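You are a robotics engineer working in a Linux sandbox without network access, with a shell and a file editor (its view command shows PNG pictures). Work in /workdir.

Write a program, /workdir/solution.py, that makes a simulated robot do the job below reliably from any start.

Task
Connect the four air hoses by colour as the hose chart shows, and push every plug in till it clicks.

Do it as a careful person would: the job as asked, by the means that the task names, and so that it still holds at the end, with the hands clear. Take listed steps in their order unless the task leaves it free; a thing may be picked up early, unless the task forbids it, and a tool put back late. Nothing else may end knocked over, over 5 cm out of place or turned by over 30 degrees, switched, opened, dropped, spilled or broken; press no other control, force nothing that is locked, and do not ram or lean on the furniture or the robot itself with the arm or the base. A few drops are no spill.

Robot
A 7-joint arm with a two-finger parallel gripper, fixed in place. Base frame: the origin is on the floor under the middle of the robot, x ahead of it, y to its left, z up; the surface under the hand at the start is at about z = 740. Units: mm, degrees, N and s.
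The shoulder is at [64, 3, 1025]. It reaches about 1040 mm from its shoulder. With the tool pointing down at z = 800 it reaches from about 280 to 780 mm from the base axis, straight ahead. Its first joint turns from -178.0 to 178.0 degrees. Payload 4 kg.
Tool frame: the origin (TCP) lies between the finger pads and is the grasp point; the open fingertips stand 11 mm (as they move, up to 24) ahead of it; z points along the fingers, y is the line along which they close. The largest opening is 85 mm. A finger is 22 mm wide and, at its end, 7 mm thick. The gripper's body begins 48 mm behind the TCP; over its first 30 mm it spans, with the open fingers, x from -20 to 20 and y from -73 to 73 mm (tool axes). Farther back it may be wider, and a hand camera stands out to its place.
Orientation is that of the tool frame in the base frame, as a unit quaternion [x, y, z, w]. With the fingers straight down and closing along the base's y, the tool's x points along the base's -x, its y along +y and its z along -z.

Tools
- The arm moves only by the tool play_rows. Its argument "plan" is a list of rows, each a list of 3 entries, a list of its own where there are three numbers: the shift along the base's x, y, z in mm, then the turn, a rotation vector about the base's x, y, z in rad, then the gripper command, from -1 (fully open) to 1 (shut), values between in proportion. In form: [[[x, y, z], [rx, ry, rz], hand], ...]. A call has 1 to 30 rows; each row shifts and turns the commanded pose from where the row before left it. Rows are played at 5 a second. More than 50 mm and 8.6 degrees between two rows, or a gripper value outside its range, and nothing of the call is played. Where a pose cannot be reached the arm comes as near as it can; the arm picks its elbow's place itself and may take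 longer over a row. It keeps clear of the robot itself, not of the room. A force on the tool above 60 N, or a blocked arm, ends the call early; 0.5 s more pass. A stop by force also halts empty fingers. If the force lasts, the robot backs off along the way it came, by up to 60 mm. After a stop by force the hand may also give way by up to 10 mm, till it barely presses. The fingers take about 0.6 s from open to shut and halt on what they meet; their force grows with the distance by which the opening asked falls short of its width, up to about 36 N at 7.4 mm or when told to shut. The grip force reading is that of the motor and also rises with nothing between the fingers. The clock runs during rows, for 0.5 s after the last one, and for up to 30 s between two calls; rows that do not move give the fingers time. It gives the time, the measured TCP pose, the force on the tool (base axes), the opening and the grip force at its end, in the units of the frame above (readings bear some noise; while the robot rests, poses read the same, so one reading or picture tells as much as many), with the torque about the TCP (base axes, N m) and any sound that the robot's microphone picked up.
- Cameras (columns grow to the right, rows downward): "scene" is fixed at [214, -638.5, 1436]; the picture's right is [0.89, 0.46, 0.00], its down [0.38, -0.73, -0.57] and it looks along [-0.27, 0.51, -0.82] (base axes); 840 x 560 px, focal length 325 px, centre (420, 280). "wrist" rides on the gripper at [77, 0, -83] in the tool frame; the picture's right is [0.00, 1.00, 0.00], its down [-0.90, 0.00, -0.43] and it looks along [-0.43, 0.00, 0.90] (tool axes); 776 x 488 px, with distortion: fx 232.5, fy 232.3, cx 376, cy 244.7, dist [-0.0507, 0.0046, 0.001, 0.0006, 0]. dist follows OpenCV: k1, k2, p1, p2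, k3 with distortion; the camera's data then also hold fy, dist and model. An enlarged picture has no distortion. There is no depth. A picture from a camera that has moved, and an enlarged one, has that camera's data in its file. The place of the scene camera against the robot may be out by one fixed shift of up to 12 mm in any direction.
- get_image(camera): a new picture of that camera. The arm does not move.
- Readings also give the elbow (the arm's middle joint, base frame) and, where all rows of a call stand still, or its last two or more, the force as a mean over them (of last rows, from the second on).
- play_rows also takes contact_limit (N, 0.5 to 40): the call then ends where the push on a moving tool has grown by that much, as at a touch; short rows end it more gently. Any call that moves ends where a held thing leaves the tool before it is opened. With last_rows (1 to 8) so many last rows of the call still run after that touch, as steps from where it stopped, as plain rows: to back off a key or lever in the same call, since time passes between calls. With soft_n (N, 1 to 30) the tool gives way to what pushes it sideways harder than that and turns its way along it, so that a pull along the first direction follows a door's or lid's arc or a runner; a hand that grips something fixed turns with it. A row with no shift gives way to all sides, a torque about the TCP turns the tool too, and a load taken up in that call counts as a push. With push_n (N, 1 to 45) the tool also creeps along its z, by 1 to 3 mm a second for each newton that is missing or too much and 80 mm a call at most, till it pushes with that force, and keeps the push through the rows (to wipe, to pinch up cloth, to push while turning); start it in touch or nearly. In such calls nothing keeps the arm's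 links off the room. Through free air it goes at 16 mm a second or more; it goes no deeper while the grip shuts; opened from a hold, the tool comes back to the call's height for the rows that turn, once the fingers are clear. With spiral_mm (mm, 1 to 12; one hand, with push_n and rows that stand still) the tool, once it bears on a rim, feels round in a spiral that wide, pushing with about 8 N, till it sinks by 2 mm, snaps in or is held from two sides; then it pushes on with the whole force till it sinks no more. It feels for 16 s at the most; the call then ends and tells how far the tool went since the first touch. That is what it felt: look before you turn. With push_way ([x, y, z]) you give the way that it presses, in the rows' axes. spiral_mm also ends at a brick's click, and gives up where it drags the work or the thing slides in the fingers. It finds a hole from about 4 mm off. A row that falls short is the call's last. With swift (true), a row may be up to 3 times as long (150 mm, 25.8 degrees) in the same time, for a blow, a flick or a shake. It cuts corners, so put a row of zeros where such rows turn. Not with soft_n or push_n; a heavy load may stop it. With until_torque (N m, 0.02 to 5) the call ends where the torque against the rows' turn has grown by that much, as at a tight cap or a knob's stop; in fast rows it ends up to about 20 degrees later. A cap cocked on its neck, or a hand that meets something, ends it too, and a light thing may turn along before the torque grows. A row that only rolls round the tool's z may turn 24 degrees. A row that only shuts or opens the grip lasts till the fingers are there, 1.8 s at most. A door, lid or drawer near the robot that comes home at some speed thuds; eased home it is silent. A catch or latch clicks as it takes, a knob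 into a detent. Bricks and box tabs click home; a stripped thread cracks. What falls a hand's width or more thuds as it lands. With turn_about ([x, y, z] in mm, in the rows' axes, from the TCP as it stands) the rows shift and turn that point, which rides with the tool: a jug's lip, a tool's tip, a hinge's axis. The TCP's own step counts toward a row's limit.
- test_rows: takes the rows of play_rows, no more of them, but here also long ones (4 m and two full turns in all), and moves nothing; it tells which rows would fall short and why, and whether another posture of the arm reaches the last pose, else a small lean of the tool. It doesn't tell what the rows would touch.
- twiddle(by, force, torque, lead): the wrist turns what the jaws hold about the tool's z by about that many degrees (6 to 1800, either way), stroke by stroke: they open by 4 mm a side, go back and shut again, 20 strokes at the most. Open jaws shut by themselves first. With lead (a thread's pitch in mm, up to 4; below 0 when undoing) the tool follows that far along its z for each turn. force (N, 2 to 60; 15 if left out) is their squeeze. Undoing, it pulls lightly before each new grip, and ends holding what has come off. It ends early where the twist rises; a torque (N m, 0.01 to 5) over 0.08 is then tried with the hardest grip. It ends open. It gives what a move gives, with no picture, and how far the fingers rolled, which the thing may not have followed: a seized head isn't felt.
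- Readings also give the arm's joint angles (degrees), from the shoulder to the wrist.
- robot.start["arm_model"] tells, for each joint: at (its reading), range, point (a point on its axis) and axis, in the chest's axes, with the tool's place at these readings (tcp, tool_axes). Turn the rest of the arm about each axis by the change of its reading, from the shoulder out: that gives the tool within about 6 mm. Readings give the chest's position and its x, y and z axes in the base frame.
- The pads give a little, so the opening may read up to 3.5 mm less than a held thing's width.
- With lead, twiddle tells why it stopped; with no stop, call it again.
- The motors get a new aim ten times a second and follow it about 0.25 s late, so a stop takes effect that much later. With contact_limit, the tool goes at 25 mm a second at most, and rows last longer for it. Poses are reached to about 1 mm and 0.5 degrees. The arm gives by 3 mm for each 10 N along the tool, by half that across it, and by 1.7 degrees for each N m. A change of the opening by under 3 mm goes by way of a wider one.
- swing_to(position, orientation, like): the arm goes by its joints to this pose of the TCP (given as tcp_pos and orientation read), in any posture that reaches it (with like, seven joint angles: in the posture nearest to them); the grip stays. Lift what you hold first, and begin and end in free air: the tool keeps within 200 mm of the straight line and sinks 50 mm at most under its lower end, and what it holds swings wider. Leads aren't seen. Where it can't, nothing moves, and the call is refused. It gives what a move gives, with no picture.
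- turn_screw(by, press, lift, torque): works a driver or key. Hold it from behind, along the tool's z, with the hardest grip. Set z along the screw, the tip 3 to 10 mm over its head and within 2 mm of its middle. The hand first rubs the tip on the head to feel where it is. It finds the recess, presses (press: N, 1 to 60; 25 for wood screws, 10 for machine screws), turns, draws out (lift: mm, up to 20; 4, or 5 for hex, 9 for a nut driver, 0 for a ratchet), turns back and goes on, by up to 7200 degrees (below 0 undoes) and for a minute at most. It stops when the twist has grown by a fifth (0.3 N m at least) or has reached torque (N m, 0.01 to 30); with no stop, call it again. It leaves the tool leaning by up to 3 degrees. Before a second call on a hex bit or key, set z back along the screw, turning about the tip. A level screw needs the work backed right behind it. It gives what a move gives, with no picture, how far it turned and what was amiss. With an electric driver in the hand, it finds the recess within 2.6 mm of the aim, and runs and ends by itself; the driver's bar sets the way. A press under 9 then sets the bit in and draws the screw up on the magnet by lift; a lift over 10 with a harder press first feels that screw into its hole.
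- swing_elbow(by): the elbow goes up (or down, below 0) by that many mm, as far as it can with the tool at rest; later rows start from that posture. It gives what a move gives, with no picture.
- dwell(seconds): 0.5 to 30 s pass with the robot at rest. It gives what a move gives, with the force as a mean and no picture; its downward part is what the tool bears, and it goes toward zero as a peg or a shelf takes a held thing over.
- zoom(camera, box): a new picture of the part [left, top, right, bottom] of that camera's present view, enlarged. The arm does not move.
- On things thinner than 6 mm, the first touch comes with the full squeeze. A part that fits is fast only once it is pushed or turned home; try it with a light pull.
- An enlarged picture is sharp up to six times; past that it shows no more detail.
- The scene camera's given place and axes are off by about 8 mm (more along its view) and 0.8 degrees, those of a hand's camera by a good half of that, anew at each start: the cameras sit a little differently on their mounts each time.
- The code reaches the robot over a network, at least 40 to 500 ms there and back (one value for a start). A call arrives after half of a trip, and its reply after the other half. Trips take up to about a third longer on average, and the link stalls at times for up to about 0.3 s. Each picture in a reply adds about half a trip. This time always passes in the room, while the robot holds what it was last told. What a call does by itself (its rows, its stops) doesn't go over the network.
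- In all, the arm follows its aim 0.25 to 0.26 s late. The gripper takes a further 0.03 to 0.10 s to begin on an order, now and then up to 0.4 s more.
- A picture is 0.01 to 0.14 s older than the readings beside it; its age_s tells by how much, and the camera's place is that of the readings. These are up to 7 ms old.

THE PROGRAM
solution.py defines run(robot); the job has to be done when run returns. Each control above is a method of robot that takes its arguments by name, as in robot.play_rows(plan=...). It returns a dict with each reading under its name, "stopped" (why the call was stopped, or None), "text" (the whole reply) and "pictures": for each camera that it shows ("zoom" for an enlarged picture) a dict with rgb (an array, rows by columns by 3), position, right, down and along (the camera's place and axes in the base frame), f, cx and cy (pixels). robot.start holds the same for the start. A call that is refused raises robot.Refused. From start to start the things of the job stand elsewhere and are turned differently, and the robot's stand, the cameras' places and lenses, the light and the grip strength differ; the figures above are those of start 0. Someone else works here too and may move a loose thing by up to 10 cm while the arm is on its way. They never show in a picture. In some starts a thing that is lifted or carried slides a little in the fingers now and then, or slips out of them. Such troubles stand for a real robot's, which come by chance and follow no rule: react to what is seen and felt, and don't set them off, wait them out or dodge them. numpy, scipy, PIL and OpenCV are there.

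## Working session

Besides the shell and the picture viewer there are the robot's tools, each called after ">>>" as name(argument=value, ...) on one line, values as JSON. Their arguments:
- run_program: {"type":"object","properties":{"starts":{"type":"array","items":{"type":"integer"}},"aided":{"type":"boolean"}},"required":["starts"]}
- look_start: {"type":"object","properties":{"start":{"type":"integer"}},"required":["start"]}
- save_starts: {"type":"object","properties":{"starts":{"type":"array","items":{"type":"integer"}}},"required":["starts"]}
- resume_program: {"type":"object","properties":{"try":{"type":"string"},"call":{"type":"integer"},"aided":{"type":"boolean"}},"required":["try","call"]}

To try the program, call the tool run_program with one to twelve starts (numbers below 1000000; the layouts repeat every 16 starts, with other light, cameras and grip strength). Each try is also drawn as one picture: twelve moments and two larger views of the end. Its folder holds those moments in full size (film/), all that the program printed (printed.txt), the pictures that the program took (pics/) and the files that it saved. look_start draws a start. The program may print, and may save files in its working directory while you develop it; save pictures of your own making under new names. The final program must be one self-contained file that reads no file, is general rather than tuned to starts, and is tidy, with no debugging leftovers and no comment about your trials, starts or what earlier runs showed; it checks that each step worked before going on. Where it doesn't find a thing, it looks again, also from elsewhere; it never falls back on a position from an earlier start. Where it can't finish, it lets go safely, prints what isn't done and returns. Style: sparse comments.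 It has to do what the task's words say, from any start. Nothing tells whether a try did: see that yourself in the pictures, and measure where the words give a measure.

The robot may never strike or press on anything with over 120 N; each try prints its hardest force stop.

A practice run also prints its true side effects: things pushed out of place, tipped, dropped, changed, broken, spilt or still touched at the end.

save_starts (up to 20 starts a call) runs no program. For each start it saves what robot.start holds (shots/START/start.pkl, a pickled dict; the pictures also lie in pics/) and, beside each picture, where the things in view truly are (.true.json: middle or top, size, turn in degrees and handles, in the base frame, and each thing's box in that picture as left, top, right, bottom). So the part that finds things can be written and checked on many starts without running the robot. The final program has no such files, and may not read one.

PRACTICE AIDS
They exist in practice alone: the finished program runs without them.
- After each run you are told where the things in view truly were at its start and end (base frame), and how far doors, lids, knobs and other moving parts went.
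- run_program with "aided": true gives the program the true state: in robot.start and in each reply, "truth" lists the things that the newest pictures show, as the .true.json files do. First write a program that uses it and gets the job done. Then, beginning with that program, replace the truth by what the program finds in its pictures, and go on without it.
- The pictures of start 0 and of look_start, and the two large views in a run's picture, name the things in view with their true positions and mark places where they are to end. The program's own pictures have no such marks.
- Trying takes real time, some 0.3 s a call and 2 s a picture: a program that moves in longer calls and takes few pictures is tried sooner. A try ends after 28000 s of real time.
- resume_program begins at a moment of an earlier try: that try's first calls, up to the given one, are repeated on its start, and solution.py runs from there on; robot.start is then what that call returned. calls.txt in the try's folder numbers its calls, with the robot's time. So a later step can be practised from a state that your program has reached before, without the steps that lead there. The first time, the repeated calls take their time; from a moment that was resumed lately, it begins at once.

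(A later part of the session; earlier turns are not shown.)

>>> run_program(starts=[176,177,178,179,180,181,182,183,184,185,186,187])

```text
start 176: the program ran to its end; ended at 1163 s after 512 calls; force stops 0; side effects: none; picture: runs/039_start176/film.png
truly, at the start (base frame, mm): blue air hose middle [580.0, -82.0, 743.0]; blue hose plug middle [516.0, -185.0, 747.0], turned 56.0 degrees; blue hose plug middle [558.0, -201.0, 747.0], turned 77.0 degrees; red air hose middle [586.0, -14.0, 744.0]; red hose plug middle [480.0, -72.0, 747.0], turned 113.0 degrees; red hose plug middle [509.0, -107.0, 747.0], turned -156.0 degrees; green air hose middle [99.0, -559.0, 743.0]; green hose plug middle [89.0, -439.0, 747.0], turned 92.0 degrees; green hose plug middle [133.0, -444.0, 747.0], turned 29.0 degrees; black air hose middle [150.0, -646.0, 752.0]; black hose plug middle [185.0, -531.0, 747.0], turned 160.0 degrees; black hose plug middle [217.0, -548.0, 747.0], turned 152.0 degrees; hose chart middle [581.0, -562.0, 873.0], turned -121.0 degrees
truly, at the end (base frame, mm): blue air hose middle [406.0, -305.0, 821.0]; blue hose plug middle [286.0, -328.0, 807.0], turned 1.0 degrees; blue hose plug middle [505.0, -335.0, 807.0], turned 169.0 degrees; red air hose middle [500.0, -285.0, 828.0]; red hose plug middle [417.0, -197.0, 807.0], turned 59.0 degrees; red hose plug middle [463.0, -378.0, 807.0], turned 164.0 degrees; green air hose middle [348.0, -443.0, 817.0]; green hose plug middle [244.0, -371.0, 807.0], turned 58.0 degrees; green hose plug middle [421.0, -420.0, 807.0], turned 20.0 degrees; black air hose middle [417.0, -346.0, 832.0]; black hose plug middle [378.0, -462.0, 807.0], turned -31.0 degrees; black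 hose plug middle [374.0, -240.0, 807.0], turned -88.0 degrees
Pressing the plug in port A again.
Pressing the plug in port B again.

start 177: the program ran to its end; ended at 1436 s after 674 calls; force stops 0; side effects: none; picture: runs/039_start177/film.png
truly, at the start (base frame, mm): blue air hose middle [546.0, -340.0, 743.0]; blue hose plug middle [431.0, -376.0, 747.0], turned 28.0 degrees; blue hose plug middle [452.0, -416.0, 747.0], turned 28.0 degrees; red air hose middle [513.0, -196.0, 743.0]; red hose plug middle [464.0, -305.0, 747.0], turned 112.0 degrees; red hose plug middle [497.0, -315.0, 747.0], turned 58.0 degrees; green air hose middle [248.0, -724.0, 743.0]; green hose plug middle [247.0, -604.0, 747.0], turned -1.0 degrees; green hose plug middle [292.0, -612.0, 747.0], turned -100.0 degrees; black air hose middle [75.0, -696.0, 743.0]; black hose plug middle [184.0, -644.0, 747.0], turned -50.0 degrees; black hose plug middle [195.0, -688.0, 747.0], turned 80.0 degrees
truly, at the end (base frame, mm): blue air hose middle [361.0, -532.0, 893.0]; blue hose plug middle [251.0, -505.0, 807.0], turned 118.0 degrees; blue hose plug middle [469.0, -512.0, 807.0], turned 123.0 degrees; red air hose middle [348.0, -485.0, 829.0]; red hose plug middle [427.0, -555.0, 807.0], turned 38.0 degrees; red hose plug middle [381.0, -374.0, 807.0], turned 151.0 degrees; green air hose middle [292.0, -602.0, 806.0]; green hose plug middle [384.0, -597.0, 807.0], turned -13.0 degrees; green hose plug middle [208.0, -547.0, 807.0], turned -20.0 degrees; black air hose middle [307.0, -517.0, 832.0]; black hose plug middle [342.0, -639.0, 807.0], turned 24.0 degrees; black hose plug middle [339.0, -417.0, 807.0], turned -10.0 degrees
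Setback: a hose lies right beside the green plug
Pressing the plug in port A again.
Pressing the plug in port C again.

start 178: the program ran to its end; ended at 1354 s after 665 calls; force stops 0; side effects: none; picture: runs/039_start178/film.png
truly, at the start (base frame, mm): blue air hose middle [652.0, -292.0, 743.0]; blue hose plug middle [531.0, -297.0, 747.0], turned 14.0 degrees; blue hose plug middle [542.0, -341.0, 747.0], turned 13.0 degrees; red air hose middle [521.0, -185.0, 743.0]; red hose plug middle [416.0, -244.0, 747.0], turned 66.0 degrees; red hose plug middle [445.0, -279.0, 747.0], turned 34.0 degrees; green air hose middle [81.0, -565.0, 743.0]; green hose plug middle [110.0, -448.0, 747.0], turned 64.0 degrees; green hose plug middle [151.0, -466.0, 747.0], turned 31.0 degrees; black air hose middle [196.0, -708.0, 743.0]; black hose plug middle [247.0, -599.0, 747.0], turned 52.0 degrees; black hose plug middle [284.0, -626.0, 747.0], turned 20.0 degrees
truly, at the end (base frame, mm): blue air hose middle [359.0, -471.0, 857.0]; blue hose plug middle [469.0, -441.0, 807.0], turned 78.0 degrees; blue hose plug middle [250.0, -434.0, 807.0], turned -147.0 degrees; red air hose middle [353.0, -415.0, 820.0]; red hose plug middle [427.0, -484.0, 807.0], turned 31.0 degrees; red hose plug middle [381.0, -303.0, 807.0], turned 147.0 degrees; green air hose middle [322.0, -444.0, 842.0]; green hose plug middle [385.0, -526.0, 807.0], turned 33.0 degrees; green hose plug middle [208.0, -477.0, 807.0], turned -54.0 degrees; black air hose middle [342.0, -463.0, 877.0]; black hose plug middle [342.0, -569.0, 807.0], turned 11.0 degrees; black hose plug middle [339.0, -346.0, 807.0], turned -67.0 degrees
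Setback: the black plug is no longer where it was
Setback: a hose lies right beside the red plug
Pressing the plug in port C again.

start 179: the program ran to its end; ended at 1164 s after 511 calls; force stops 0; side effects: none; picture: runs/039_start179/film.png
truly, at the start (base frame, mm): blue air hose middle [711.0, -323.0, 743.0]; blue hose plug middle [596.0, -355.0, 747.0], turned 27.0 degrees; blue hose plug middle [615.0, -396.0, 747.0], turned 27.0 degrees; red air hose middle [598.0, -222.0, 743.0]; red hose plug middle [495.0, -284.0, 747.0], turned 67.0 degrees; red hose plug middle [525.0, -317.0, 747.0], turned 39.0 degrees; green air hose middle [22.0, -701.0, 743.0]; green hose plug middle [127.0, -642.0, 747.0], turned 17.0 degrees; green hose plug middle [141.0, -685.0, 747.0], turned -16.0 degrees; black air hose middle [70.0, -550.0, 743.0]; black hose plug middle [182.0, -505.0, 747.0], turned 9.0 degrees; black hose plug middle [191.0, -549.0, 747.0], turned -23.0 degrees
truly, at the end (base frame, mm): blue air hose middle [393.0, -524.0, 853.0]; blue hose plug middle [505.0, -477.0, 807.0], turned 38.0 degrees; blue hose plug middle [286.0, -470.0, 807.0], turned -148.0 degrees; red air hose middle [493.0, -427.0, 818.0]; red hose plug middle [417.0, -339.0, 807.0], turned 35.0 degrees; red hose plug middle [462.0, -519.0, 807.0], turned -170.0 degrees; green air hose middle [358.0, -488.0, 821.0]; green hose plug middle [420.0, -562.0, 807.0], turned 21.0 degrees; green hose plug middle [243.0, -512.0, 807.0], turned -79.0 degrees; black air hose middle [433.0, -485.0, 871.0]; black hose plug middle [378.0, -604.0, 807.0], turned 22.0 degrees; black hose plug middle [375.0, -381.0, 807.0], turned 19.0 degrees

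start 180: the program ran to its end; ended at 1354 s after 632 calls; force stops 0; side effects: none; picture: runs/039_start180/film.png
truly, at the start (base frame, mm): blue air hose middle [690.0, -382.0, 743.0]; blue hose plug middle [570.0, -388.0, 747.0], turned 14.0 degrees; blue hose plug middle [580.0, -432.0, 747.0], turned 14.0 degrees; red air hose middle [561.0, -297.0, 743.0]; red hose plug middle [441.0, -306.0, 747.0], turned 41.0 degrees; red hose plug middle [453.0, -349.0, 747.0], turned 13.0 degrees; green air hose middle [-41.0, -688.0, 743.0]; green hose plug middle [38.0, -598.0, 747.0], turned 36.0 degrees; green hose plug middle [66.0, -634.0, 747.0], turned 3.0 degrees; black air hose middle [175.0, -708.0, 743.0]; black hose plug middle [177.0, -588.0, 747.0], turned 76.0 degrees; black hose plug middle [221.0, -597.0, 747.0], turned 44.0 degrees
truly, at the end (base frame, mm): blue air hose middle [351.0, -455.0, 825.0]; blue hose plug middle [434.0, -476.0, 807.0], turned 34.0 degrees; blue hose plug middle [215.0, -470.0, 807.0], turned -102.0 degrees; red air hose middle [411.0, -429.0, 806.0]; red hose plug middle [346.0, -339.0, 807.0], turned 9.0 degrees; red hose plug middle [392.0, -519.0, 807.0], turned 171.0 degrees; green air hose middle [283.0, -483.0, 824.0]; green hose plug middle [349.0, -562.0, 807.0], turned 27.0 degrees; green hose plug middle [172.0, -512.0, 807.0], turned -49.0 degrees; black air hose middle [275.0, -499.0, 872.0]; black hose plug middle [306.0, -604.0, 807.0], turned 85.0 degrees; black hose plug middle [303.0, -381.0, 807.0], turned -142.0 degrees; hose chart middle [467.0, -749.0, 873.0], turned -148.0 degrees
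Pressing the plug in port D again.

start 181: the program ran to its end; ended at 1498 s after 683 calls; force stops 0; side effects: none; picture: runs/039_start181/film.png
truly, at the start (base frame, mm): blue air hose middle [537.0, 265.0, 743.0]; blue hose plug middle [545.0, 144.0, 747.0], turned 91.0 degrees; blue hose plug middle [588.0, 156.0, 747.0], turned 114.0 degrees; red air hose middle [457.0, 209.0, 743.0]; red hose plug middle [391.0, 109.0, 747.0], turned 94.0 degrees; red hose plug middle [432.0, 91.0, 747.0], turned 62.0 degrees; green air hose middle [508.0, -375.0, 743.0]; green hose plug middle [424.0, -302.0, 747.0], turned 70.0 degrees; green hose plug middle [453.0, -260.0, 747.0], turned 105.0 degrees; black air hose middle [482.0, -481.0, 743.0]; black hose plug middle [440.0, -367.0, 747.0], turned 54.0 degrees; black hose plug middle [498.0, -359.0, 747.0], turned -82.0 degrees
truly, at the end (base frame, mm): blue air hose middle [475.0, -122.0, 822.0]; blue hose plug middle [544.0, -30.0, 807.0], turned 69.0 degrees; blue hose plug middle [384.0, -180.0, 807.0], turned -27.0 degrees; red air hose middle [442.0, -89.0, 812.0]; red hose plug middle [544.0, -90.0, 807.0], turned 40.0 degrees; red hose plug middle [384.0, 5.0, 807.0], turned 167.0 degrees; green air hose middle [480.0, -201.0, 858.0]; green hose plug middle [544.0, -150.0, 807.0], turned -162.0 degrees; green hose plug middle [384.0, -240.0, 807.0], turned -142.0 degrees; black air hose middle [463.0, -152.0, 853.0]; black hose plug middle [544.0, -210.0, 807.0], turned 131.0 degrees; black hose plug middle [384.0, -54.0, 807.0], turned -164.0 degrees; hose chart middle [733.0, -226.0, 873.0], turned -104.0 degrees
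Setback: a hose lies right beside the black plug
Pressing the plug in port A again.
Pressing the plug in port D again.

start 182: the program ran to its end; ended at 1490 s after 632 calls; force stops 0; side effects: none; picture: runs/039_start182/film.png
truly, at the start (base frame, mm): blue air hose middle [673.0, -286.0, 743.0]; blue hose plug middle [559.0, -326.0, 747.0], turned 31.0 degrees; blue hose plug middle [582.0, -364.0, 747.0], turned 30.0 degrees; red air hose middle [504.0, -93.0, 743.0]; red hose plug middle [428.0, -186.0, 747.0], turned 88.0 degrees; red hose plug middle [468.0, -207.0, 747.0], turned 60.0 degrees; green air hose middle [11.0, -604.0, 743.0]; green hose plug middle [116.0, -545.0, 747.0], turned 17.0 degrees; green hose plug middle [130.0, -587.0, 747.0], turned -16.0 degrees; black air hose middle [195.0, -732.0, 743.0]; black hose plug middle [237.0, -619.0, 747.0], turned 57.0 degrees; black hose plug middle [275.0, -642.0, 747.0], turned 24.0 degrees
truly, at the end (base frame, mm): blue air hose middle [406.0, -449.0, 846.0]; blue hose plug middle [505.0, -406.0, 807.0], turned 49.0 degrees; blue hose plug middle [286.0, -399.0, 807.0], turned -98.0 degrees; red air hose middle [492.0, -356.0, 819.0]; red hose plug middle [417.0, -268.0, 807.0], turned 31.0 degrees; red hose plug middle [463.0, -448.0, 808.0], turned -157.0 degrees; green air hose middle [354.0, -408.0, 839.0]; green hose plug middle [420.0, -491.0, 807.0], turned 62.0 degrees; green hose plug middle [243.0, -441.0, 807.0], turned -48.0 degrees; black air hose middle [361.0, -451.0, 840.0]; black hose plug middle [377.0, -533.0, 807.0], turned 10.0 degrees; black hose plug middle [374.0, -311.0, 807.0], turned -140.0 degrees
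Pressing the plug in port 4 again.
Pressing the plug in port D again.

start 183: the program ran to its end; ended at 958 s after 434 calls; force stops 0; side effects: none; picture: runs/039_start183/film.png
truly, at the start (base frame, mm): blue air hose middle [718.0, -207.0, 743.0]; blue hose plug middle [600.0, -230.0, 747.0], turned 23.0 degrees; blue hose plug middle [616.0, -272.0, 747.0], turned 22.0 degrees; red air hose middle [508.0, -71.0, 743.0]; red hose plug middle [389.0, -86.0, 747.0], turned 44.0 degrees; red hose plug middle [403.0, -129.0, 747.0], turned 16.0 degrees; green air hose middle [17.0, -561.0, 743.0]; green hose plug middle [92.0, -467.0, 747.0], turned 39.0 degrees; green hose plug middle [121.0, -502.0, 747.0], turned 6.0 degrees; black air hose middle [209.0, -671.0, 743.0]; black hose plug middle [235.0, -554.0, 747.0], turned 65.0 degrees; black hose plug middle [276.0, -572.0, 747.0], turned 32.0 degrees
truly, at the end (base frame, mm): blue air hose middle [393.0, -376.0, 852.0]; blue hose plug middle [505.0, -335.0, 807.0], turned 90.0 degrees; blue hose plug middle [286.0, -328.0, 807.0], turned 147.0 degrees; red air hose middle [385.0, -311.0, 824.0]; red hose plug middle [462.0, -378.0, 807.0], turned 49.0 degrees; red hose plug middle [417.0, -198.0, 807.0], turned 119.0 degrees; green air hose middle [351.0, -341.0, 821.0]; green hose plug middle [420.0, -420.0, 807.0], turned 62.0 degrees; green hose plug middle [243.0, -371.0, 807.0], turned -60.0 degrees; black air hose middle [404.0, -344.0, 836.0]; black hose plug middle [378.0, -462.0, 807.0], turned 45.0 degrees; black hose plug middle [374.0, -239.0, 807.0], turned -104.0 degrees

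start 184: the program ran to its end; ended at 1307 s after 531 calls; force stops 0; side effects: none; picture: runs/039_start184/film.png
truly, at the start (base frame, mm): blue air hose middle [606.0, -189.0, 743.0]; blue hose plug middle [554.0, -298.0, 747.0], turned -151.0 degrees; blue hose plug middle [598.0, -309.0, 747.0], turned 88.0 degrees; red air hose middle [667.0, -109.0, 744.0]; red hose plug middle [545.0, -114.0, 747.0], turned 93.0 degrees; red hose plug middle [560.0, -160.0, 747.0], turned -168.0 degrees; green air hose middle [93.0, -560.0, 743.0]; green hose plug middle [186.0, -483.0, 747.0], turned 27.0 degrees; green hose plug middle [208.0, -523.0, 747.0], turned -6.0 degrees; black air hose middle [175.0, -658.0, 743.0]; black hose plug middle [275.0, -591.0, 747.0], turned 21.0 degrees; black hose plug middle [293.0, -632.0, 747.0], turned -12.0 degrees
truly, at the end (base frame, mm): blue air hose middle [468.0, -383.0, 855.0]; blue hose plug middle [576.0, -406.0, 807.0], turned 150.0 degrees; blue hose plug middle [356.0, -399.0, 807.0], turned 79.0 degrees; red air hose middle [455.0, -382.0, 833.0]; red hose plug middle [533.0, -448.0, 807.0], turned 48.0 degrees; red hose plug middle [487.0, -268.0, 807.0], turned 145.0 degrees; green air hose middle [424.0, -405.0, 845.0]; green hose plug middle [491.0, -491.0, 807.0], turned 54.0 degrees; green hose plug middle [314.0, -441.0, 807.0], turned -16.0 degrees; black air hose middle [500.0, -419.0, 864.0]; black hose plug middle [448.0, -533.0, 807.0], turned 45.0 degrees; black hose plug middle [445.0, -311.0, 807.0], turned -50.0 degrees
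Setback: the fingers met something beside the plug
Setback: the green plug did not click into port D

start 185: the program ran to its end; ended at 1259 s after 511 calls; force stops 0; side effects: none; picture: runs/039_start185/film.png
truly, at the start (base frame, mm): blue air hose middle [679.0, -107.0, 743.0]; blue hose plug middle [597.0, -195.0, 747.0], turned 59.0 degrees; blue hose plug middle [635.0, -219.0, 747.0], turned 58.0 degrees; red air hose middle [573.0, -147.0, 743.0]; red hose plug middle [522.0, -252.0, 747.0], turned 80.0 degrees; red hose plug middle [563.0, -270.0, 747.0], turned 96.0 degrees; green air hose middle [31.0, -493.0, 743.0]; green hose plug middle [141.0, -443.0, 747.0], turned -24.0 degrees; green hose plug middle [151.0, -487.0, 747.0], turned -30.0 degrees; black air hose middle [159.0, -669.0, 743.0]; black hose plug middle [246.0, -586.0, 747.0], turned 31.0 degrees; black hose plug middle [270.0, -624.0, 747.0], turned -2.0 degrees
truly, at the end (base frame, mm): blue air hose middle [414.0, -424.0, 856.0]; blue hose plug middle [540.0, -371.0, 807.0], turned 53.0 degrees; blue hose plug middle [321.0, -363.0, 807.0], turned 69.0 degrees; red air hose middle [528.0, -310.0, 826.0]; red hose plug middle [452.0, -233.0, 807.0], turned 38.0 degrees; red hose plug middle [498.0, -413.0, 807.0], turned -179.0 degrees; green air hose middle [372.0, -485.0, 820.0]; green hose plug middle [279.0, -406.0, 807.0], turned 50.0 degrees; green hose plug middle [455.0, -456.0, 807.0], turned -41.0 degrees; black air hose middle [455.0, -381.0, 850.0]; black hose plug middle [409.0, -275.0, 807.0], turned 107.0 degrees; black hose plug middle [413.0, -498.0, 807.0], turned 31.0 degrees

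start 186: the program ran to its end; ended at 2310 s after 1091 calls; force stops 0; side effects: none; picture: runs/039_start186/film.png
truly, at the start (base frame, mm): blue air hose middle [804.0, -292.0, 743.0]; blue hose plug middle [687.0, -323.0, 747.0], turned 27.0 degrees; blue hose plug middle [707.0, -363.0, 747.0], turned 26.0 degrees; red air hose middle [680.0, -121.0, 743.0]; red hose plug middle [592.0, -203.0, 747.0], turned 79.0 degrees; red hose plug middle [628.0, -229.0, 747.0], turned 51.0 degrees; green air hose middle [191.0, -509.0, 743.0]; green hose plug middle [268.0, -416.0, 747.0], turned 38.0 degrees; green hose plug middle [296.0, -451.0, 747.0], turned 5.0 degrees; black air hose middle [324.0, -717.0, 743.0]; black hose plug middle [365.0, -604.0, 747.0], turned 57.0 degrees; black hose plug middle [404.0, -627.0, 747.0], turned 24.0 degrees
truly, at the end (base frame, mm): blue air hose middle [494.0, -484.0, 821.0]; blue hose plug middle [392.0, -435.0, 807.0], turned -46.0 degrees; blue hose plug middle [611.0, -442.0, 807.0], turned 67.0 degrees; red air hose middle [592.0, -391.0, 811.0]; red hose plug middle [522.0, -303.0, 807.0], turned 10.0 degrees; red hose plug middle [569.0, -484.0, 807.0], turned 178.0 degrees; green air hose middle [467.0, -465.0, 807.0]; green hose plug middle [526.0, -526.0, 807.0], turned 29.0 degrees; green hose plug middle [349.0, -477.0, 807.0], turned -70.0 degrees; black air hose middle [473.0, -483.0, 829.0]; black hose plug middle [483.0, -569.0, 807.0], turned -18.0 degrees; black hose plug middle [480.0, -346.0, 807.0], turned -152.0 degrees
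Setback: a hose lies right beside the blue plug
Setback: the fingers met something beside the plug
Setback: the fingers met something beside the plug
Setback: the blue end slipped in the fingers
Setback: a hose lies right beside the black plug
Setback: the black end slipped in the fingers
Setback: the black plug cannot be reached
Setback: the black plug cannot be reached
Setback: the black plug cannot be reached
Pressing the plug in port D again.
Setback: the black plug cannot be reached
Setback: the black plug cannot be reached
Setback: the black plug cannot be reached
Setback: the black plug cannot be reached
Pressing the plug in port B again.
Pressing the plug in port D again.
Pressing the plug in port 1 again.

start 187: the program ran to its end; ended at 1494 s after 620 calls; force stops 0; side effects: none; picture: runs/039_start187/film.png
truly, at the start (base frame, mm): blue air hose middle [708.0, -149.0, 743.0]; blue hose plug middle [620.0, -231.0, 747.0], turned 55.0 degrees; blue hose plug middle [656.0, -258.0, 747.0], turned 54.0 degrees; red air hose middle [657.0, -57.0, 743.0]; red hose plug middle [577.0, -147.0, 747.0], turned 85.0 degrees; red hose plug middle [616.0, -170.0, 747.0], turned 57.0 degrees; green air hose middle [150.0, -504.0, 743.0]; green hose plug middle [256.0, -447.0, 747.0], turned 15.0 degrees; green hose plug middle [270.0, -490.0, 747.0], turned -17.0 degrees; black air hose middle [200.0, -629.0, 743.0]; black hose plug middle [307.0, -575.0, 747.0], turned 14.0 degrees; black hose plug middle [320.0, -618.0, 747.0], turned -19.0 degrees
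truly, at the end (base frame, mm): blue air hose middle [529.0, -344.0, 838.0]; blue hose plug middle [611.0, -371.0, 807.0], turned 81.0 degrees; blue hose plug middle [392.0, -364.0, 807.0], turned -149.0 degrees; red air hose middle [597.0, -320.0, 836.0]; red hose plug middle [523.0, -233.0, 807.0], turned 44.0 degrees; red hose plug middle [569.0, -413.0, 807.0], turned 171.0 degrees; green air hose middle [443.0, -483.0, 820.0]; green hose plug middle [349.0, -406.0, 807.0], turned 65.0 degrees; green hose plug middle [526.0, -456.0, 807.0], turned -50.0 degrees; black air hose middle [509.0, -387.0, 878.0]; black hose plug middle [480.0, -275.0, 807.0], turned 70.0 degrees; black hose plug middle [484.0, -498.0, 807.0], turned -50.0 degrees; hose chart middle [596.0, -679.0, 873.0], turned -145.0 degrees
Setback: a hose lies right beside the black plug
Pressing the plug in port 1 again.
```

```bash
cd /workdir; ls runs/039_start186 | head; cat > dev/verify.py <<'E'
import sys,re,itertools,numpy as np
F={'1':(0,0),'2':(60,0),'3':(120,0),'4':(180,0),'A':(-35,-160),'B':(25,-160),'C':(150,-160),'D':(210,-160)}
L=['1C','2A','3D','4B']
for line in sys.stdin:
    v=[float(x) for x in line.split()]
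    if not v: continue
    P=np.array(v[1:]).reshape(4,2,3); best=1e9
    for fl in itertools.product((0,1),repeat=4):
        A=np.array([F[L[i][j^fl[i]]] for i in range(4) for j in (0,1)],float)@[1,1j]; B=P.reshape(8,3)[:,:2]@[1,1j]
        A=A-A.mean();B=B-B.mean(); r=(B*A.conj()).sum(); best=min(best,abs(A*r/abs(r)-B).max())
    print(int(v[0]),'worst offset from charted port %.1f mm'%best,'z',sorted(set(P[...,2].ravel().tolist())))
E
python3 dev/verify.py <<'E'
176 286 -328 807 505 -335 807 417 -197 807 463 -378 807 244 -371 807 421 -420 807 378 -462 807 374 -240 807
177 251 -505 807 469 -512 807 427 -555 807 381 -374 807 384 -597 807 208 -547 807 342 -639 807 339 -417 807
178 469 -441 807 250 -434 807 427 -484 807 381 -303 807 385 -526 807 208 -477 807 342 -569 807 339 -346 807
179 505 -477 807 286 -470 807 417 -339 807 462 -519 807 420 -562 807 243 -512 807 378 -604 807 375 -381 807
180 434 -476 807 215 -470 807 346 -339 807 392 -519 807 349 -562 807 172 -512 807 306 -604 807 303 -381 807
181 544 -30 807 384 -180 807 544 -90 807 384 5 807 544 -150 807 384 -240 807 544 -210 807 384 -54 807
182 505 -406 807 286 -399 807 417 -268 807 463 -448 808 420 -491 807 243 -441 807 377 -533 807 374 -311 807
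183 505 -335 807 286 -328 807 462 -378 807 417 -198 807 420 -420 807 243 -371 807 378 -462 807 374 -239 807
184 576 -406 807 356 -399 807 533 -448 807 487 -268 807 491 -491 807 314 -441 807 448 -533 807 445 -311 807
185 540 -371 807 321 -363 807 452 -233 807 498 -413 807 279 -406 807 455 -456 807 409 -275 807 413 -498 807
186 392 -435 807 611 -442 807 522 -303 807 569 -484 807 526 -526 807 349 -477 807 483 -569 807 480 -346 807
187 611 -371 807 392 -364 807 523 -233 807 569 -413 807 349 -406 807 526 -456 807 480 -275 807 484 -498 807
E
head -5 runs/039_start186/calls.txt; grep -c . runs/039_start186/calls.txt; ls runs/039_start186/pics | wc -l; for s in $(seq 176 187); do echo -n "$s: "; grep -ciE "snap|click" runs/039_start$s/calls.txt; done
```

```text
calls.txt
film
film.png
pics
printed.txt
solution.py
176 worst offset from charted port 0.5 mm z [807.0]
177 worst offset from charted port 0.8 mm z [807.0]
178 worst offset from charted port 0.5 mm z [807.0]
179 worst offset from charted port 0.7 mm z [807.0]
180 worst offset from charted port 0.7 mm z [807.0]
181 worst offset from charted port 0.8 mm z [807.0]
182 worst offset from charted port 0.7 mm z [807.0, 808.0]
183 worst offset from charted port 0.8 mm z [807.0]
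184 worst offset from charted port 0.6 mm z [807.0]
185 worst offset from charted port 0.5 mm z [807.0]
186 worst offset from charted port 0.8 mm z [807.0]
187 worst offset from charted port 0.5 mm z [807.0]
1 1.5 s play_rows
2 2.5 s play_rows
3 2.8 s get_image
4 6.4 s swing_to
5 10.2 s swing_to
1091
952
176: 0
177: 0
178: 0
179: 0
180: 0
181: 0
182: 0
183: 0
184: 0
185: 0
186: 0
187: 0
```

View /workdir/runs/039_start186/film.png

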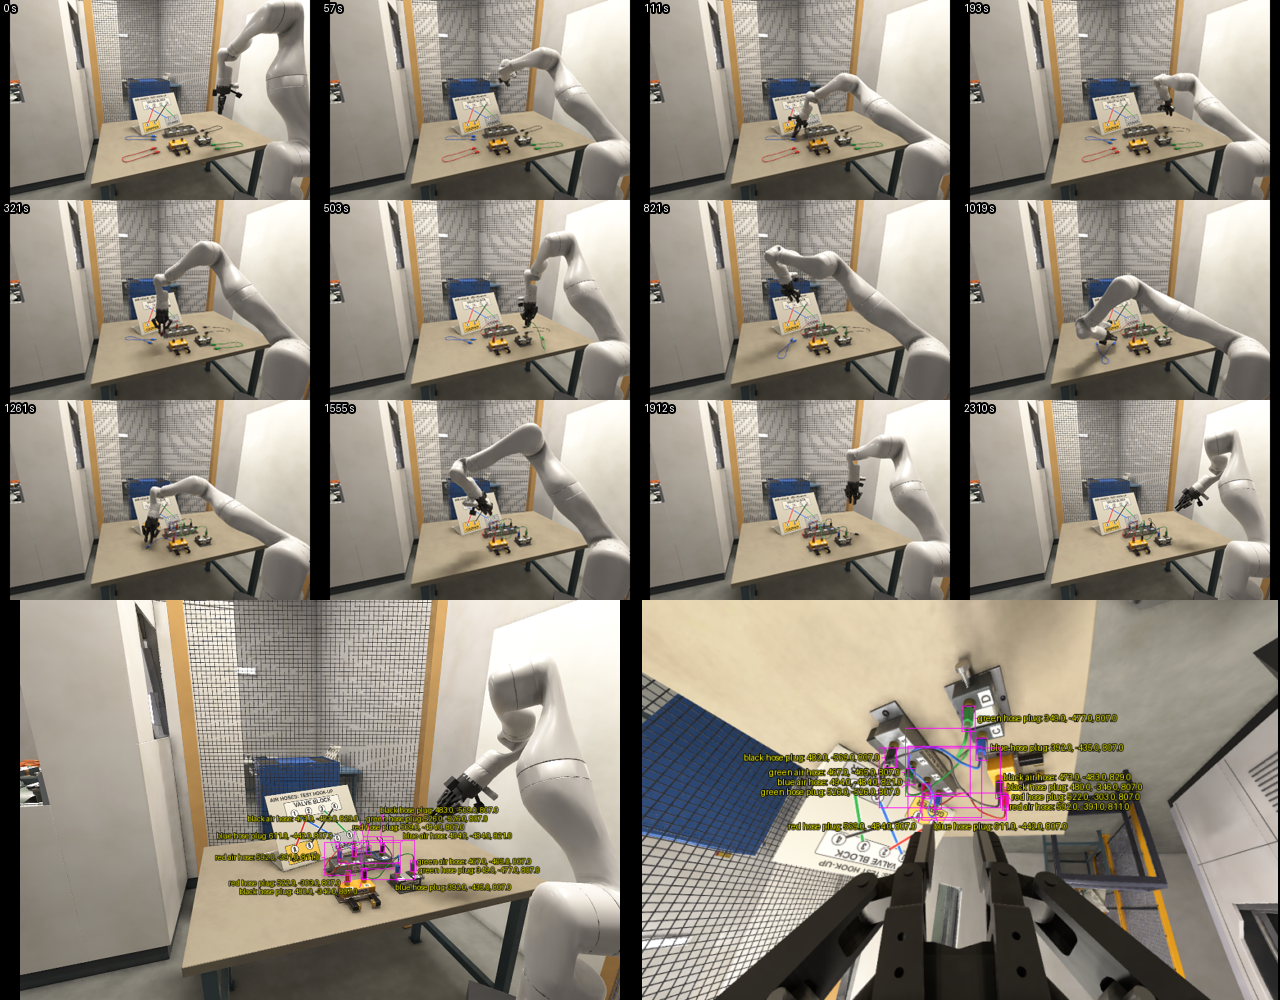

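```bash
cd /workdir; ls runs/039_start176/film runs/039_start176/pics | sed -n '1,22p'; ls runs/039_start186/pics | grep png | tail -330 | tr '\n' ' ' | sed 's/.png//g; s/_zoom/z/g; s/_wrist/w/g' | cut -c1-2500; echo; awk '{printf "%s:%s:%s ", $1,int($2),substr($4,1,2)}' runs/039_start186/calls.txt | tr ' ' '\n' | sed -n '540,960p' | grep -E ":pl" | tr '\n' ' '
```

```text
runs/039_start176/film:
00_0s.png
01_37s.png
02_84s.png
03_121s.png
04_175s.png
05_268s.png
06_377s.png
07_527s.png
08_730s.png
09_858s.png
10_1011s.png
11_1163s.png

runs/039_start176/pics:
000_scene.json
000_scene.png
000_wrist.json
000_wrist.png
002_wrist.json
002_wrist.png
008_zoom.json
179z 202w 203z 204z 206w 207z 208z 211w 212z 213z 221z 237w 238z 239z 242w 243z 244z 246w 247z 248z 257z 281w 282z 284w 285z 287w 288z 293z 312w 315w 316z 317z 319w 320z 321z 323w 324z 325z 330z 337w 338z 340w 341z 344w 345z 347w 348z 349z 350z 352w 353z 354z 355z 358w 359z 360z 361z 366z 380w 382w 383z 385w 386z 388w 389z 391w 392z 393z 395z 396z 398w 399z 400z 401z 402z 404w 405z 406z 407z 408z 412z 421w 423w 424z 426w 427z 429w 430z 432w 433z 434z 435z 437w 438z 439z 440z 442w 443z 444z 445z 451z 461w 463w 464z 466w 467z 469w 470z 472w 473z 475z 476z 478w 479z 480z 481z 483w 484z 485z 486z 490z 506w 507z 509w 510z 513w 514z 516w 517z 518z 520w 521z 522z 524w 525z 526z 532z 555w 556z 557z 558z 560w 561z 562z 563z 566w 567z 568z 569z 574z 597w 598z 600w 601z 603w 604z 609z 622w 623z 625w 626z 628w 629z 636z 647w 648z 649z 651w 652z 653z 655w 656z 657z 662z 683w 684z 687w 688z 690w 691z 696z 702w 703z 705w 706z 709w 710z 717z 728w 729z 731w 732z 734w 735z 738w 740w 742w 744w 745z 747w 748z 751w 752z 754w 755z 757w 758z 760w 761z 764z 765z 766z 767z 768z 769z 770z 773z 774z 775z 776z 777z 778z 779z 782z 783z 784z 785z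 786z 787z 788z 790w 792w 794w 798w 800w 802w 816z 817z 818z 819z 820z 821z 822z 824z 825z 826z 827z 828z 829z 830z 833z 834z 835z 836z 837z 838z 839z 841w 842z 844w 845z 849w 850z 853w 855w 857w 859w 860z 862w 863z 867w 868z 870w 871z 873w 874z 876w 877z 879z 880z 881z 882z 883z 884z 885z 888z 889z 890z 891z 892z 893z 894z 897z 898z 899z 900z 901z 902z 903z 905w 906z 908w 909z 913w 914z 917w 920w 923w 925w 926z 927z 929w 930z 931z 933w 934z 935z 938w 940w 942w 949z 963w 964z 966w 967z 969w 970z 975z 998z 999z 

550:1187:pl 552:1194:pl 554:1196:pl 555:1196:pl 556:1198:pl 557:1200:pl 558:1204:pl 559:1210:pl 560:1212:pl 561:1214:pl 562:1220:pl 563:1227:pl 564:1228:pl 574:1245:pl 578:1261:pl 580:1263:pl 581:1264:pl 582:1265:pl 583:1267:pl 584:1271:pl 585:1273:pl 586:1279:pl 587:1283:pl 588:1284:pl 601:1305:pl 604:1317:pl 606:1319:pl 607:1321:pl 608:1323:pl 609:1327:pl 610:1334:pl 611:1341:pl 613:1350:pl 614:1356:pl 616:1360:pl 617:1368:pl 618:1371:pl 619:1373:pl 620:1375:pl 621:1381:pl 622:1387:pl 633:1408:pl 636:1417:pl 638:1419:pl 639:1426:pl 640:1431:pl 641:1432:pl 652:1452:pl 657:1464:pl 659:1465:pl 660:1467:pl 661:1469:pl 662:1473:pl 663:1474:pl 664:1481:pl 665:1485:pl 666:1487:pl 742:1614:pl 744:1622:pl 746:1624:pl 747:1627:pl 748:1629:pl 749:1630:pl 750:1637:pl 751:1642:pl 879:1851:pl 884:1871:pl 886:1873:pl 887:1874:pl 888:1876:pl 889:1881:pl 890:1887:pl 891:1890:pl 892:1892:pl 893:1893:pl 894:1900:pl 895:1906:pl 896:1908:pl 906:1927:pl 909:1938:pl 911:1940:pl 912:1941:pl 913:1942:pl 914:1944:pl 915:1945:pl 916:1951:pl 917:1958:pl 918:1964:pl 920:1973:pl 921:1979:pl 923:1983:pl 924:1996:pl 925:1999:pl 926:2001:pl 927:2003:pl 928:2009:pl 929:2015:pl 
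```

```bash
cd /workdir; python3 - <<'E'
from PIL import Image, ImageDraw
import glob
def sheet(files,cols,w,out):
    h=int(w*488/776); rows=-(-len(files)//cols)
    S=Image.new('RGB',(cols*w,rows*h))
    for i,f in enumerate(files):
        im=Image.open(f).convert('RGB').resize((w,h),Image.LANCZOS); ImageDraw.Draw(im).text((4,4),f.split('/')[1][4:]+' '+f.split('/')[-1],(255,0,255))
        S.paste(im,((i%cols)*w,(i//cols)*h))
    S.save(out)
d='runs/039_start186/pics/'
sheet([glob.glob(d+'%03d_*.png'%n)[0] for n in (702,703,728,729,731,735,905,906,925,926,930,949)],3,560,'dev/t.png')
fs=[]
for s in range(176,188):
    z=sorted(glob.glob('runs/039_start%d/pics/*_zoom.png'%s),key=lambda f:int(f.split('/')[-1].split('_')[0]))
    fs.append(sorted(glob.glob('runs/039_start%d/film/*.png'%s))[-1])
sheet(fs,3,600,'dev/t2.png')
E
```

```text
(no output)
```

View /workdir/dev/t.png

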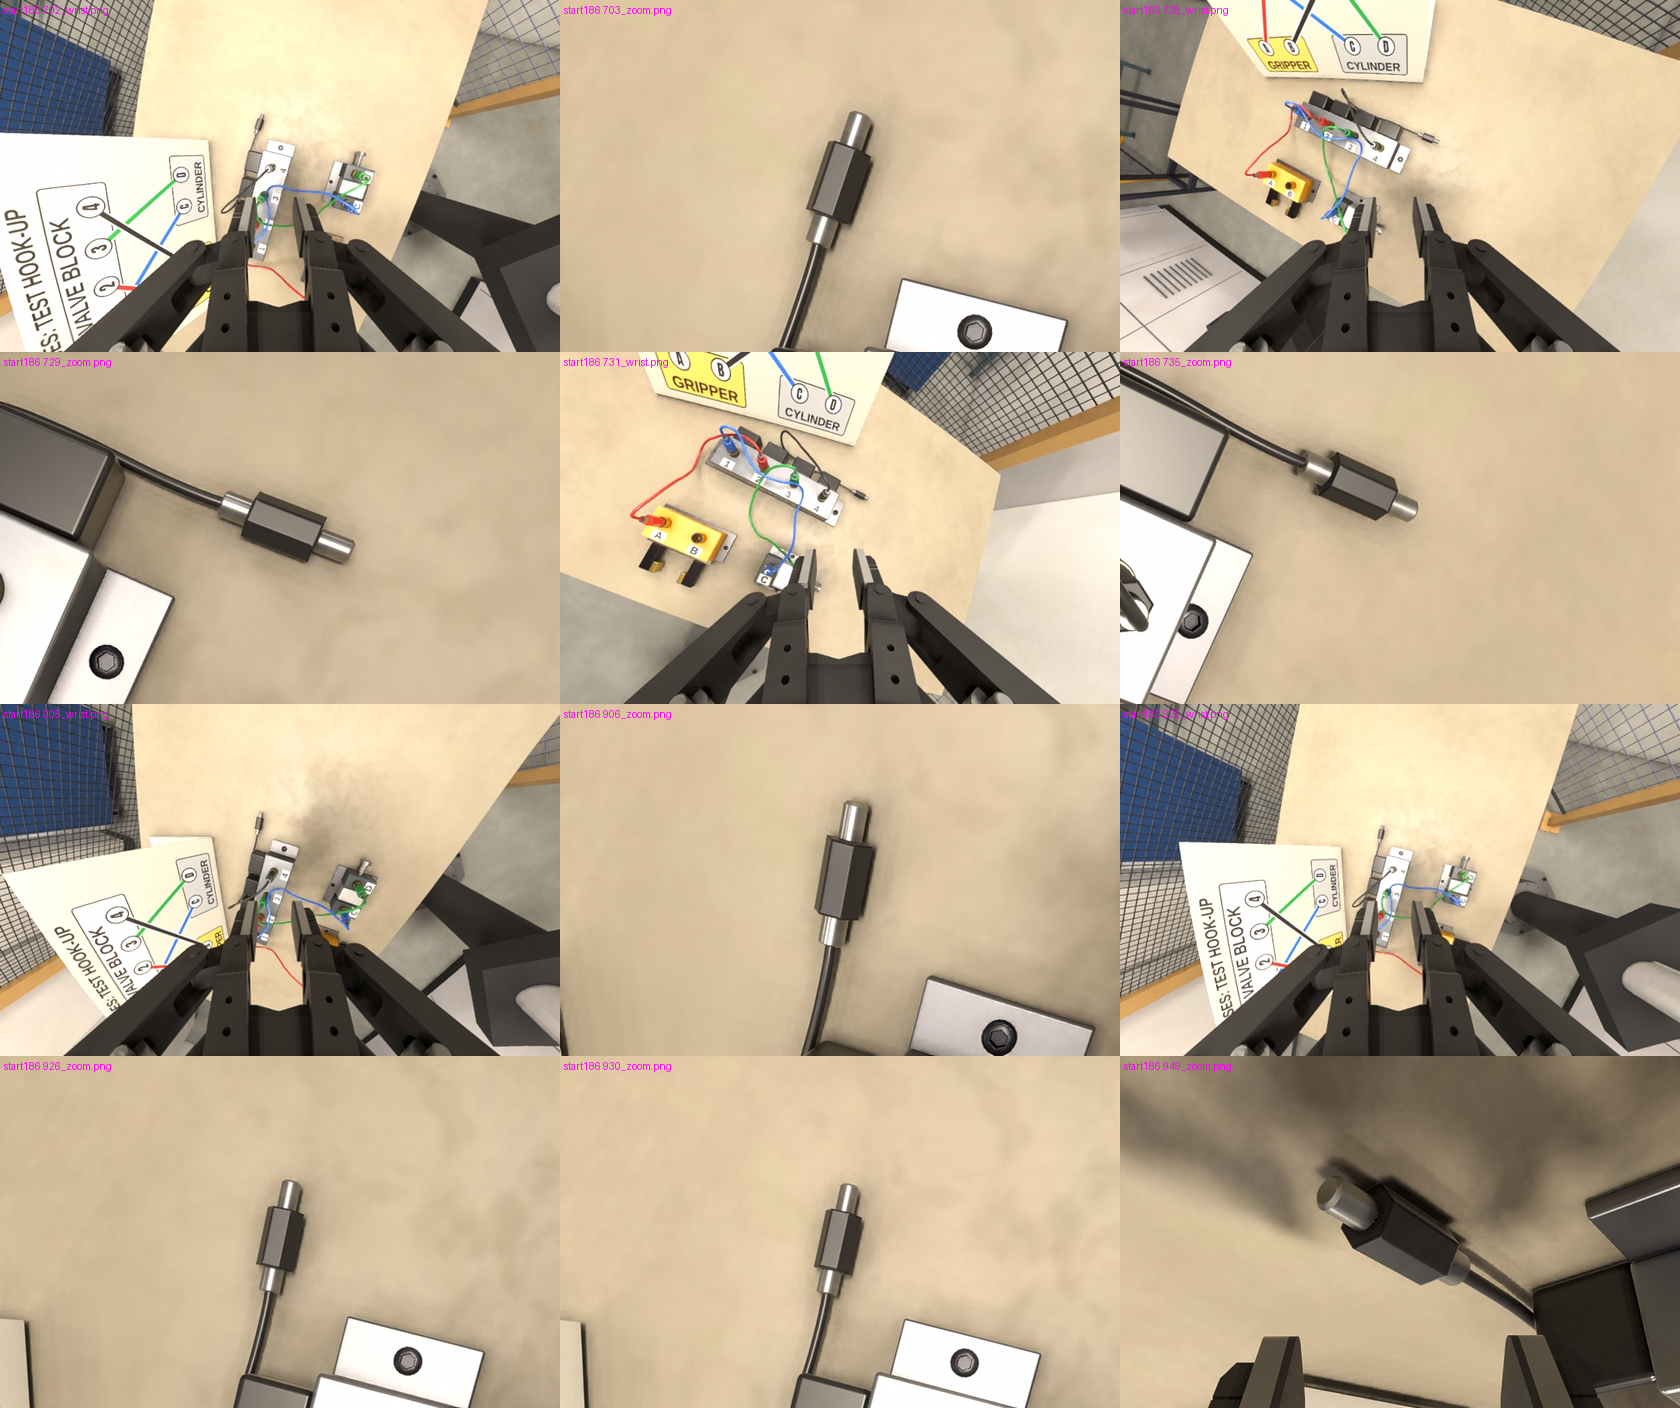

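View /workdir/dev/t2.png

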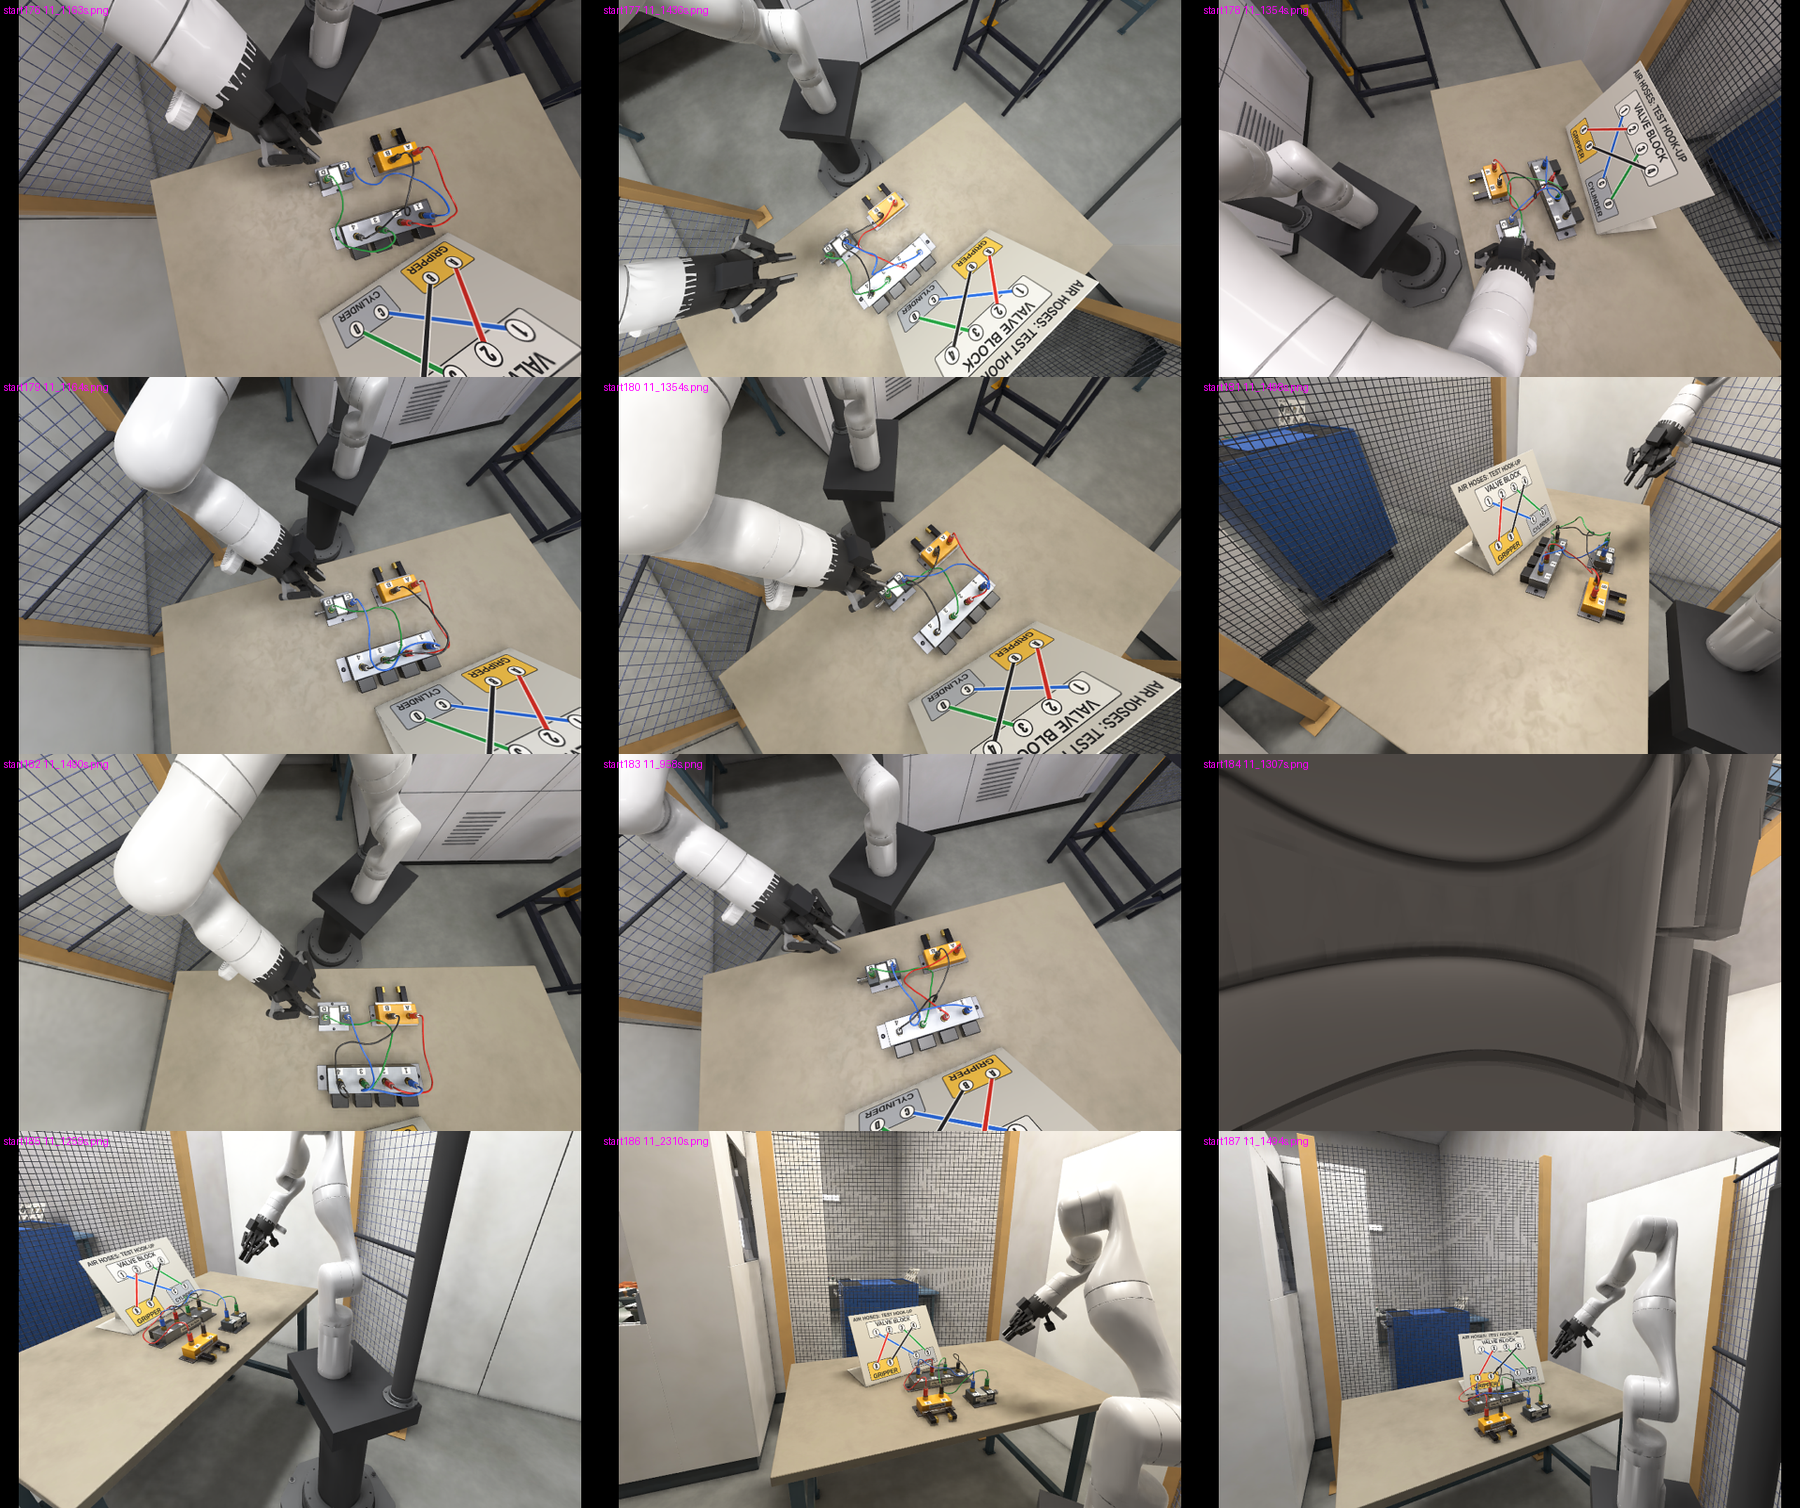

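```bash
cd /workdir; for d in runs/*; do s=${d##*start}; if [ $((s%16)) = 10 ]; then echo $d $(ls $d/snap_* 2>/dev/null | wc -l) $(ls -s $d/start.pkl 2>/dev/null); fi; done; cat dev/t5.py; cat runs/039_start186/pics/729_zoom.json; echo; cat runs/039_start186/pics/949_zoom.json
```

```text
runs/014_start10 2 2496 runs/014_start10/start.pkl
runs/015_start10 27 2496 runs/015_start10/start.pkl
runs/016_start10 16 2496 runs/016_start10/start.pkl
runs/024_start26 44 2492 runs/024_start26/start.pkl
runs/027_start42 0
runs/028_start122 14 2492 runs/028_start122/start.pkl
runs/031_start138 14 2492 runs/031_start138/start.pkl
runs/039_start186 0
import sys; sys.path.insert(0,'/workdir/dev')
from t3 import *
for f in sys.argv[1:]:
    t=time.time();w,c,plugs=offline(f);t1=time.time()
    print(f,c,[tell(w.world,p) for p in plugs],list(w.world.seated),'%.1fs'%(t1-t))
    plugs=plugs[:len(w.free_ports(c))]
    w.last_seen[c]=plugs[0].centre if plugs else w.world.middle
    w.find=lambda c:plugs;w.mover.picture=lambda:None;w.trace_more=lambda p:0
    def perform(colour,move):
        note("PLAN", colour, move.port, "cost", move.cost, "lean", round(np.degrees(np.arcsin(move.hold.R[2, 2]))), "flip", int(np.sign(move.hold.R[0, 2])), "lead", move.plug.lead, "from", tell(w.world, move.plug), "to", tell(w.world, Plug(move.end.p + move.end.R @ move.hold.p, (move.end.R @ move.hold.R)[:, 0 if move.port else 2])), "easy", round(move.easy), "top", round(max(q.p[2] for q in move.way.poses) - w.world.middle[2]))
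    w.perform=perform;sol.snapshot=lambda w:0
    try: w.advance(c,int(os.environ.get("H",0)))
    except Trouble as e: print('T',e)
    print('   %.1fs'%(time.time()-t1))
{"position": [411.3, -634.3, 1114.4], "right": [-0.3355, -0.9252, -0.1774], "down": [-0.9418, 0.3339, 0.039], "along": [0.0231, 0.1801, -0.9834], "f": 1473.0, "cx": 68.1, "cy": 580.4, "age_s": 0.031}
{"position": [349.9, -680.1, 822.7], "right": [-0.1078, 0.9941, 0.0016], "down": [0.4938, 0.0521, 0.868], "along": [0.8629, 0.0944, -0.4965], "f": 849.3, "cx": 374.9, "cy": 278.3, "age_s": 0.033}
```

>>> save_starts(starts=[186])

```text
shots/186: start.pkl, pics/000_scene.true.json, pics/000_wrist.true.json
```

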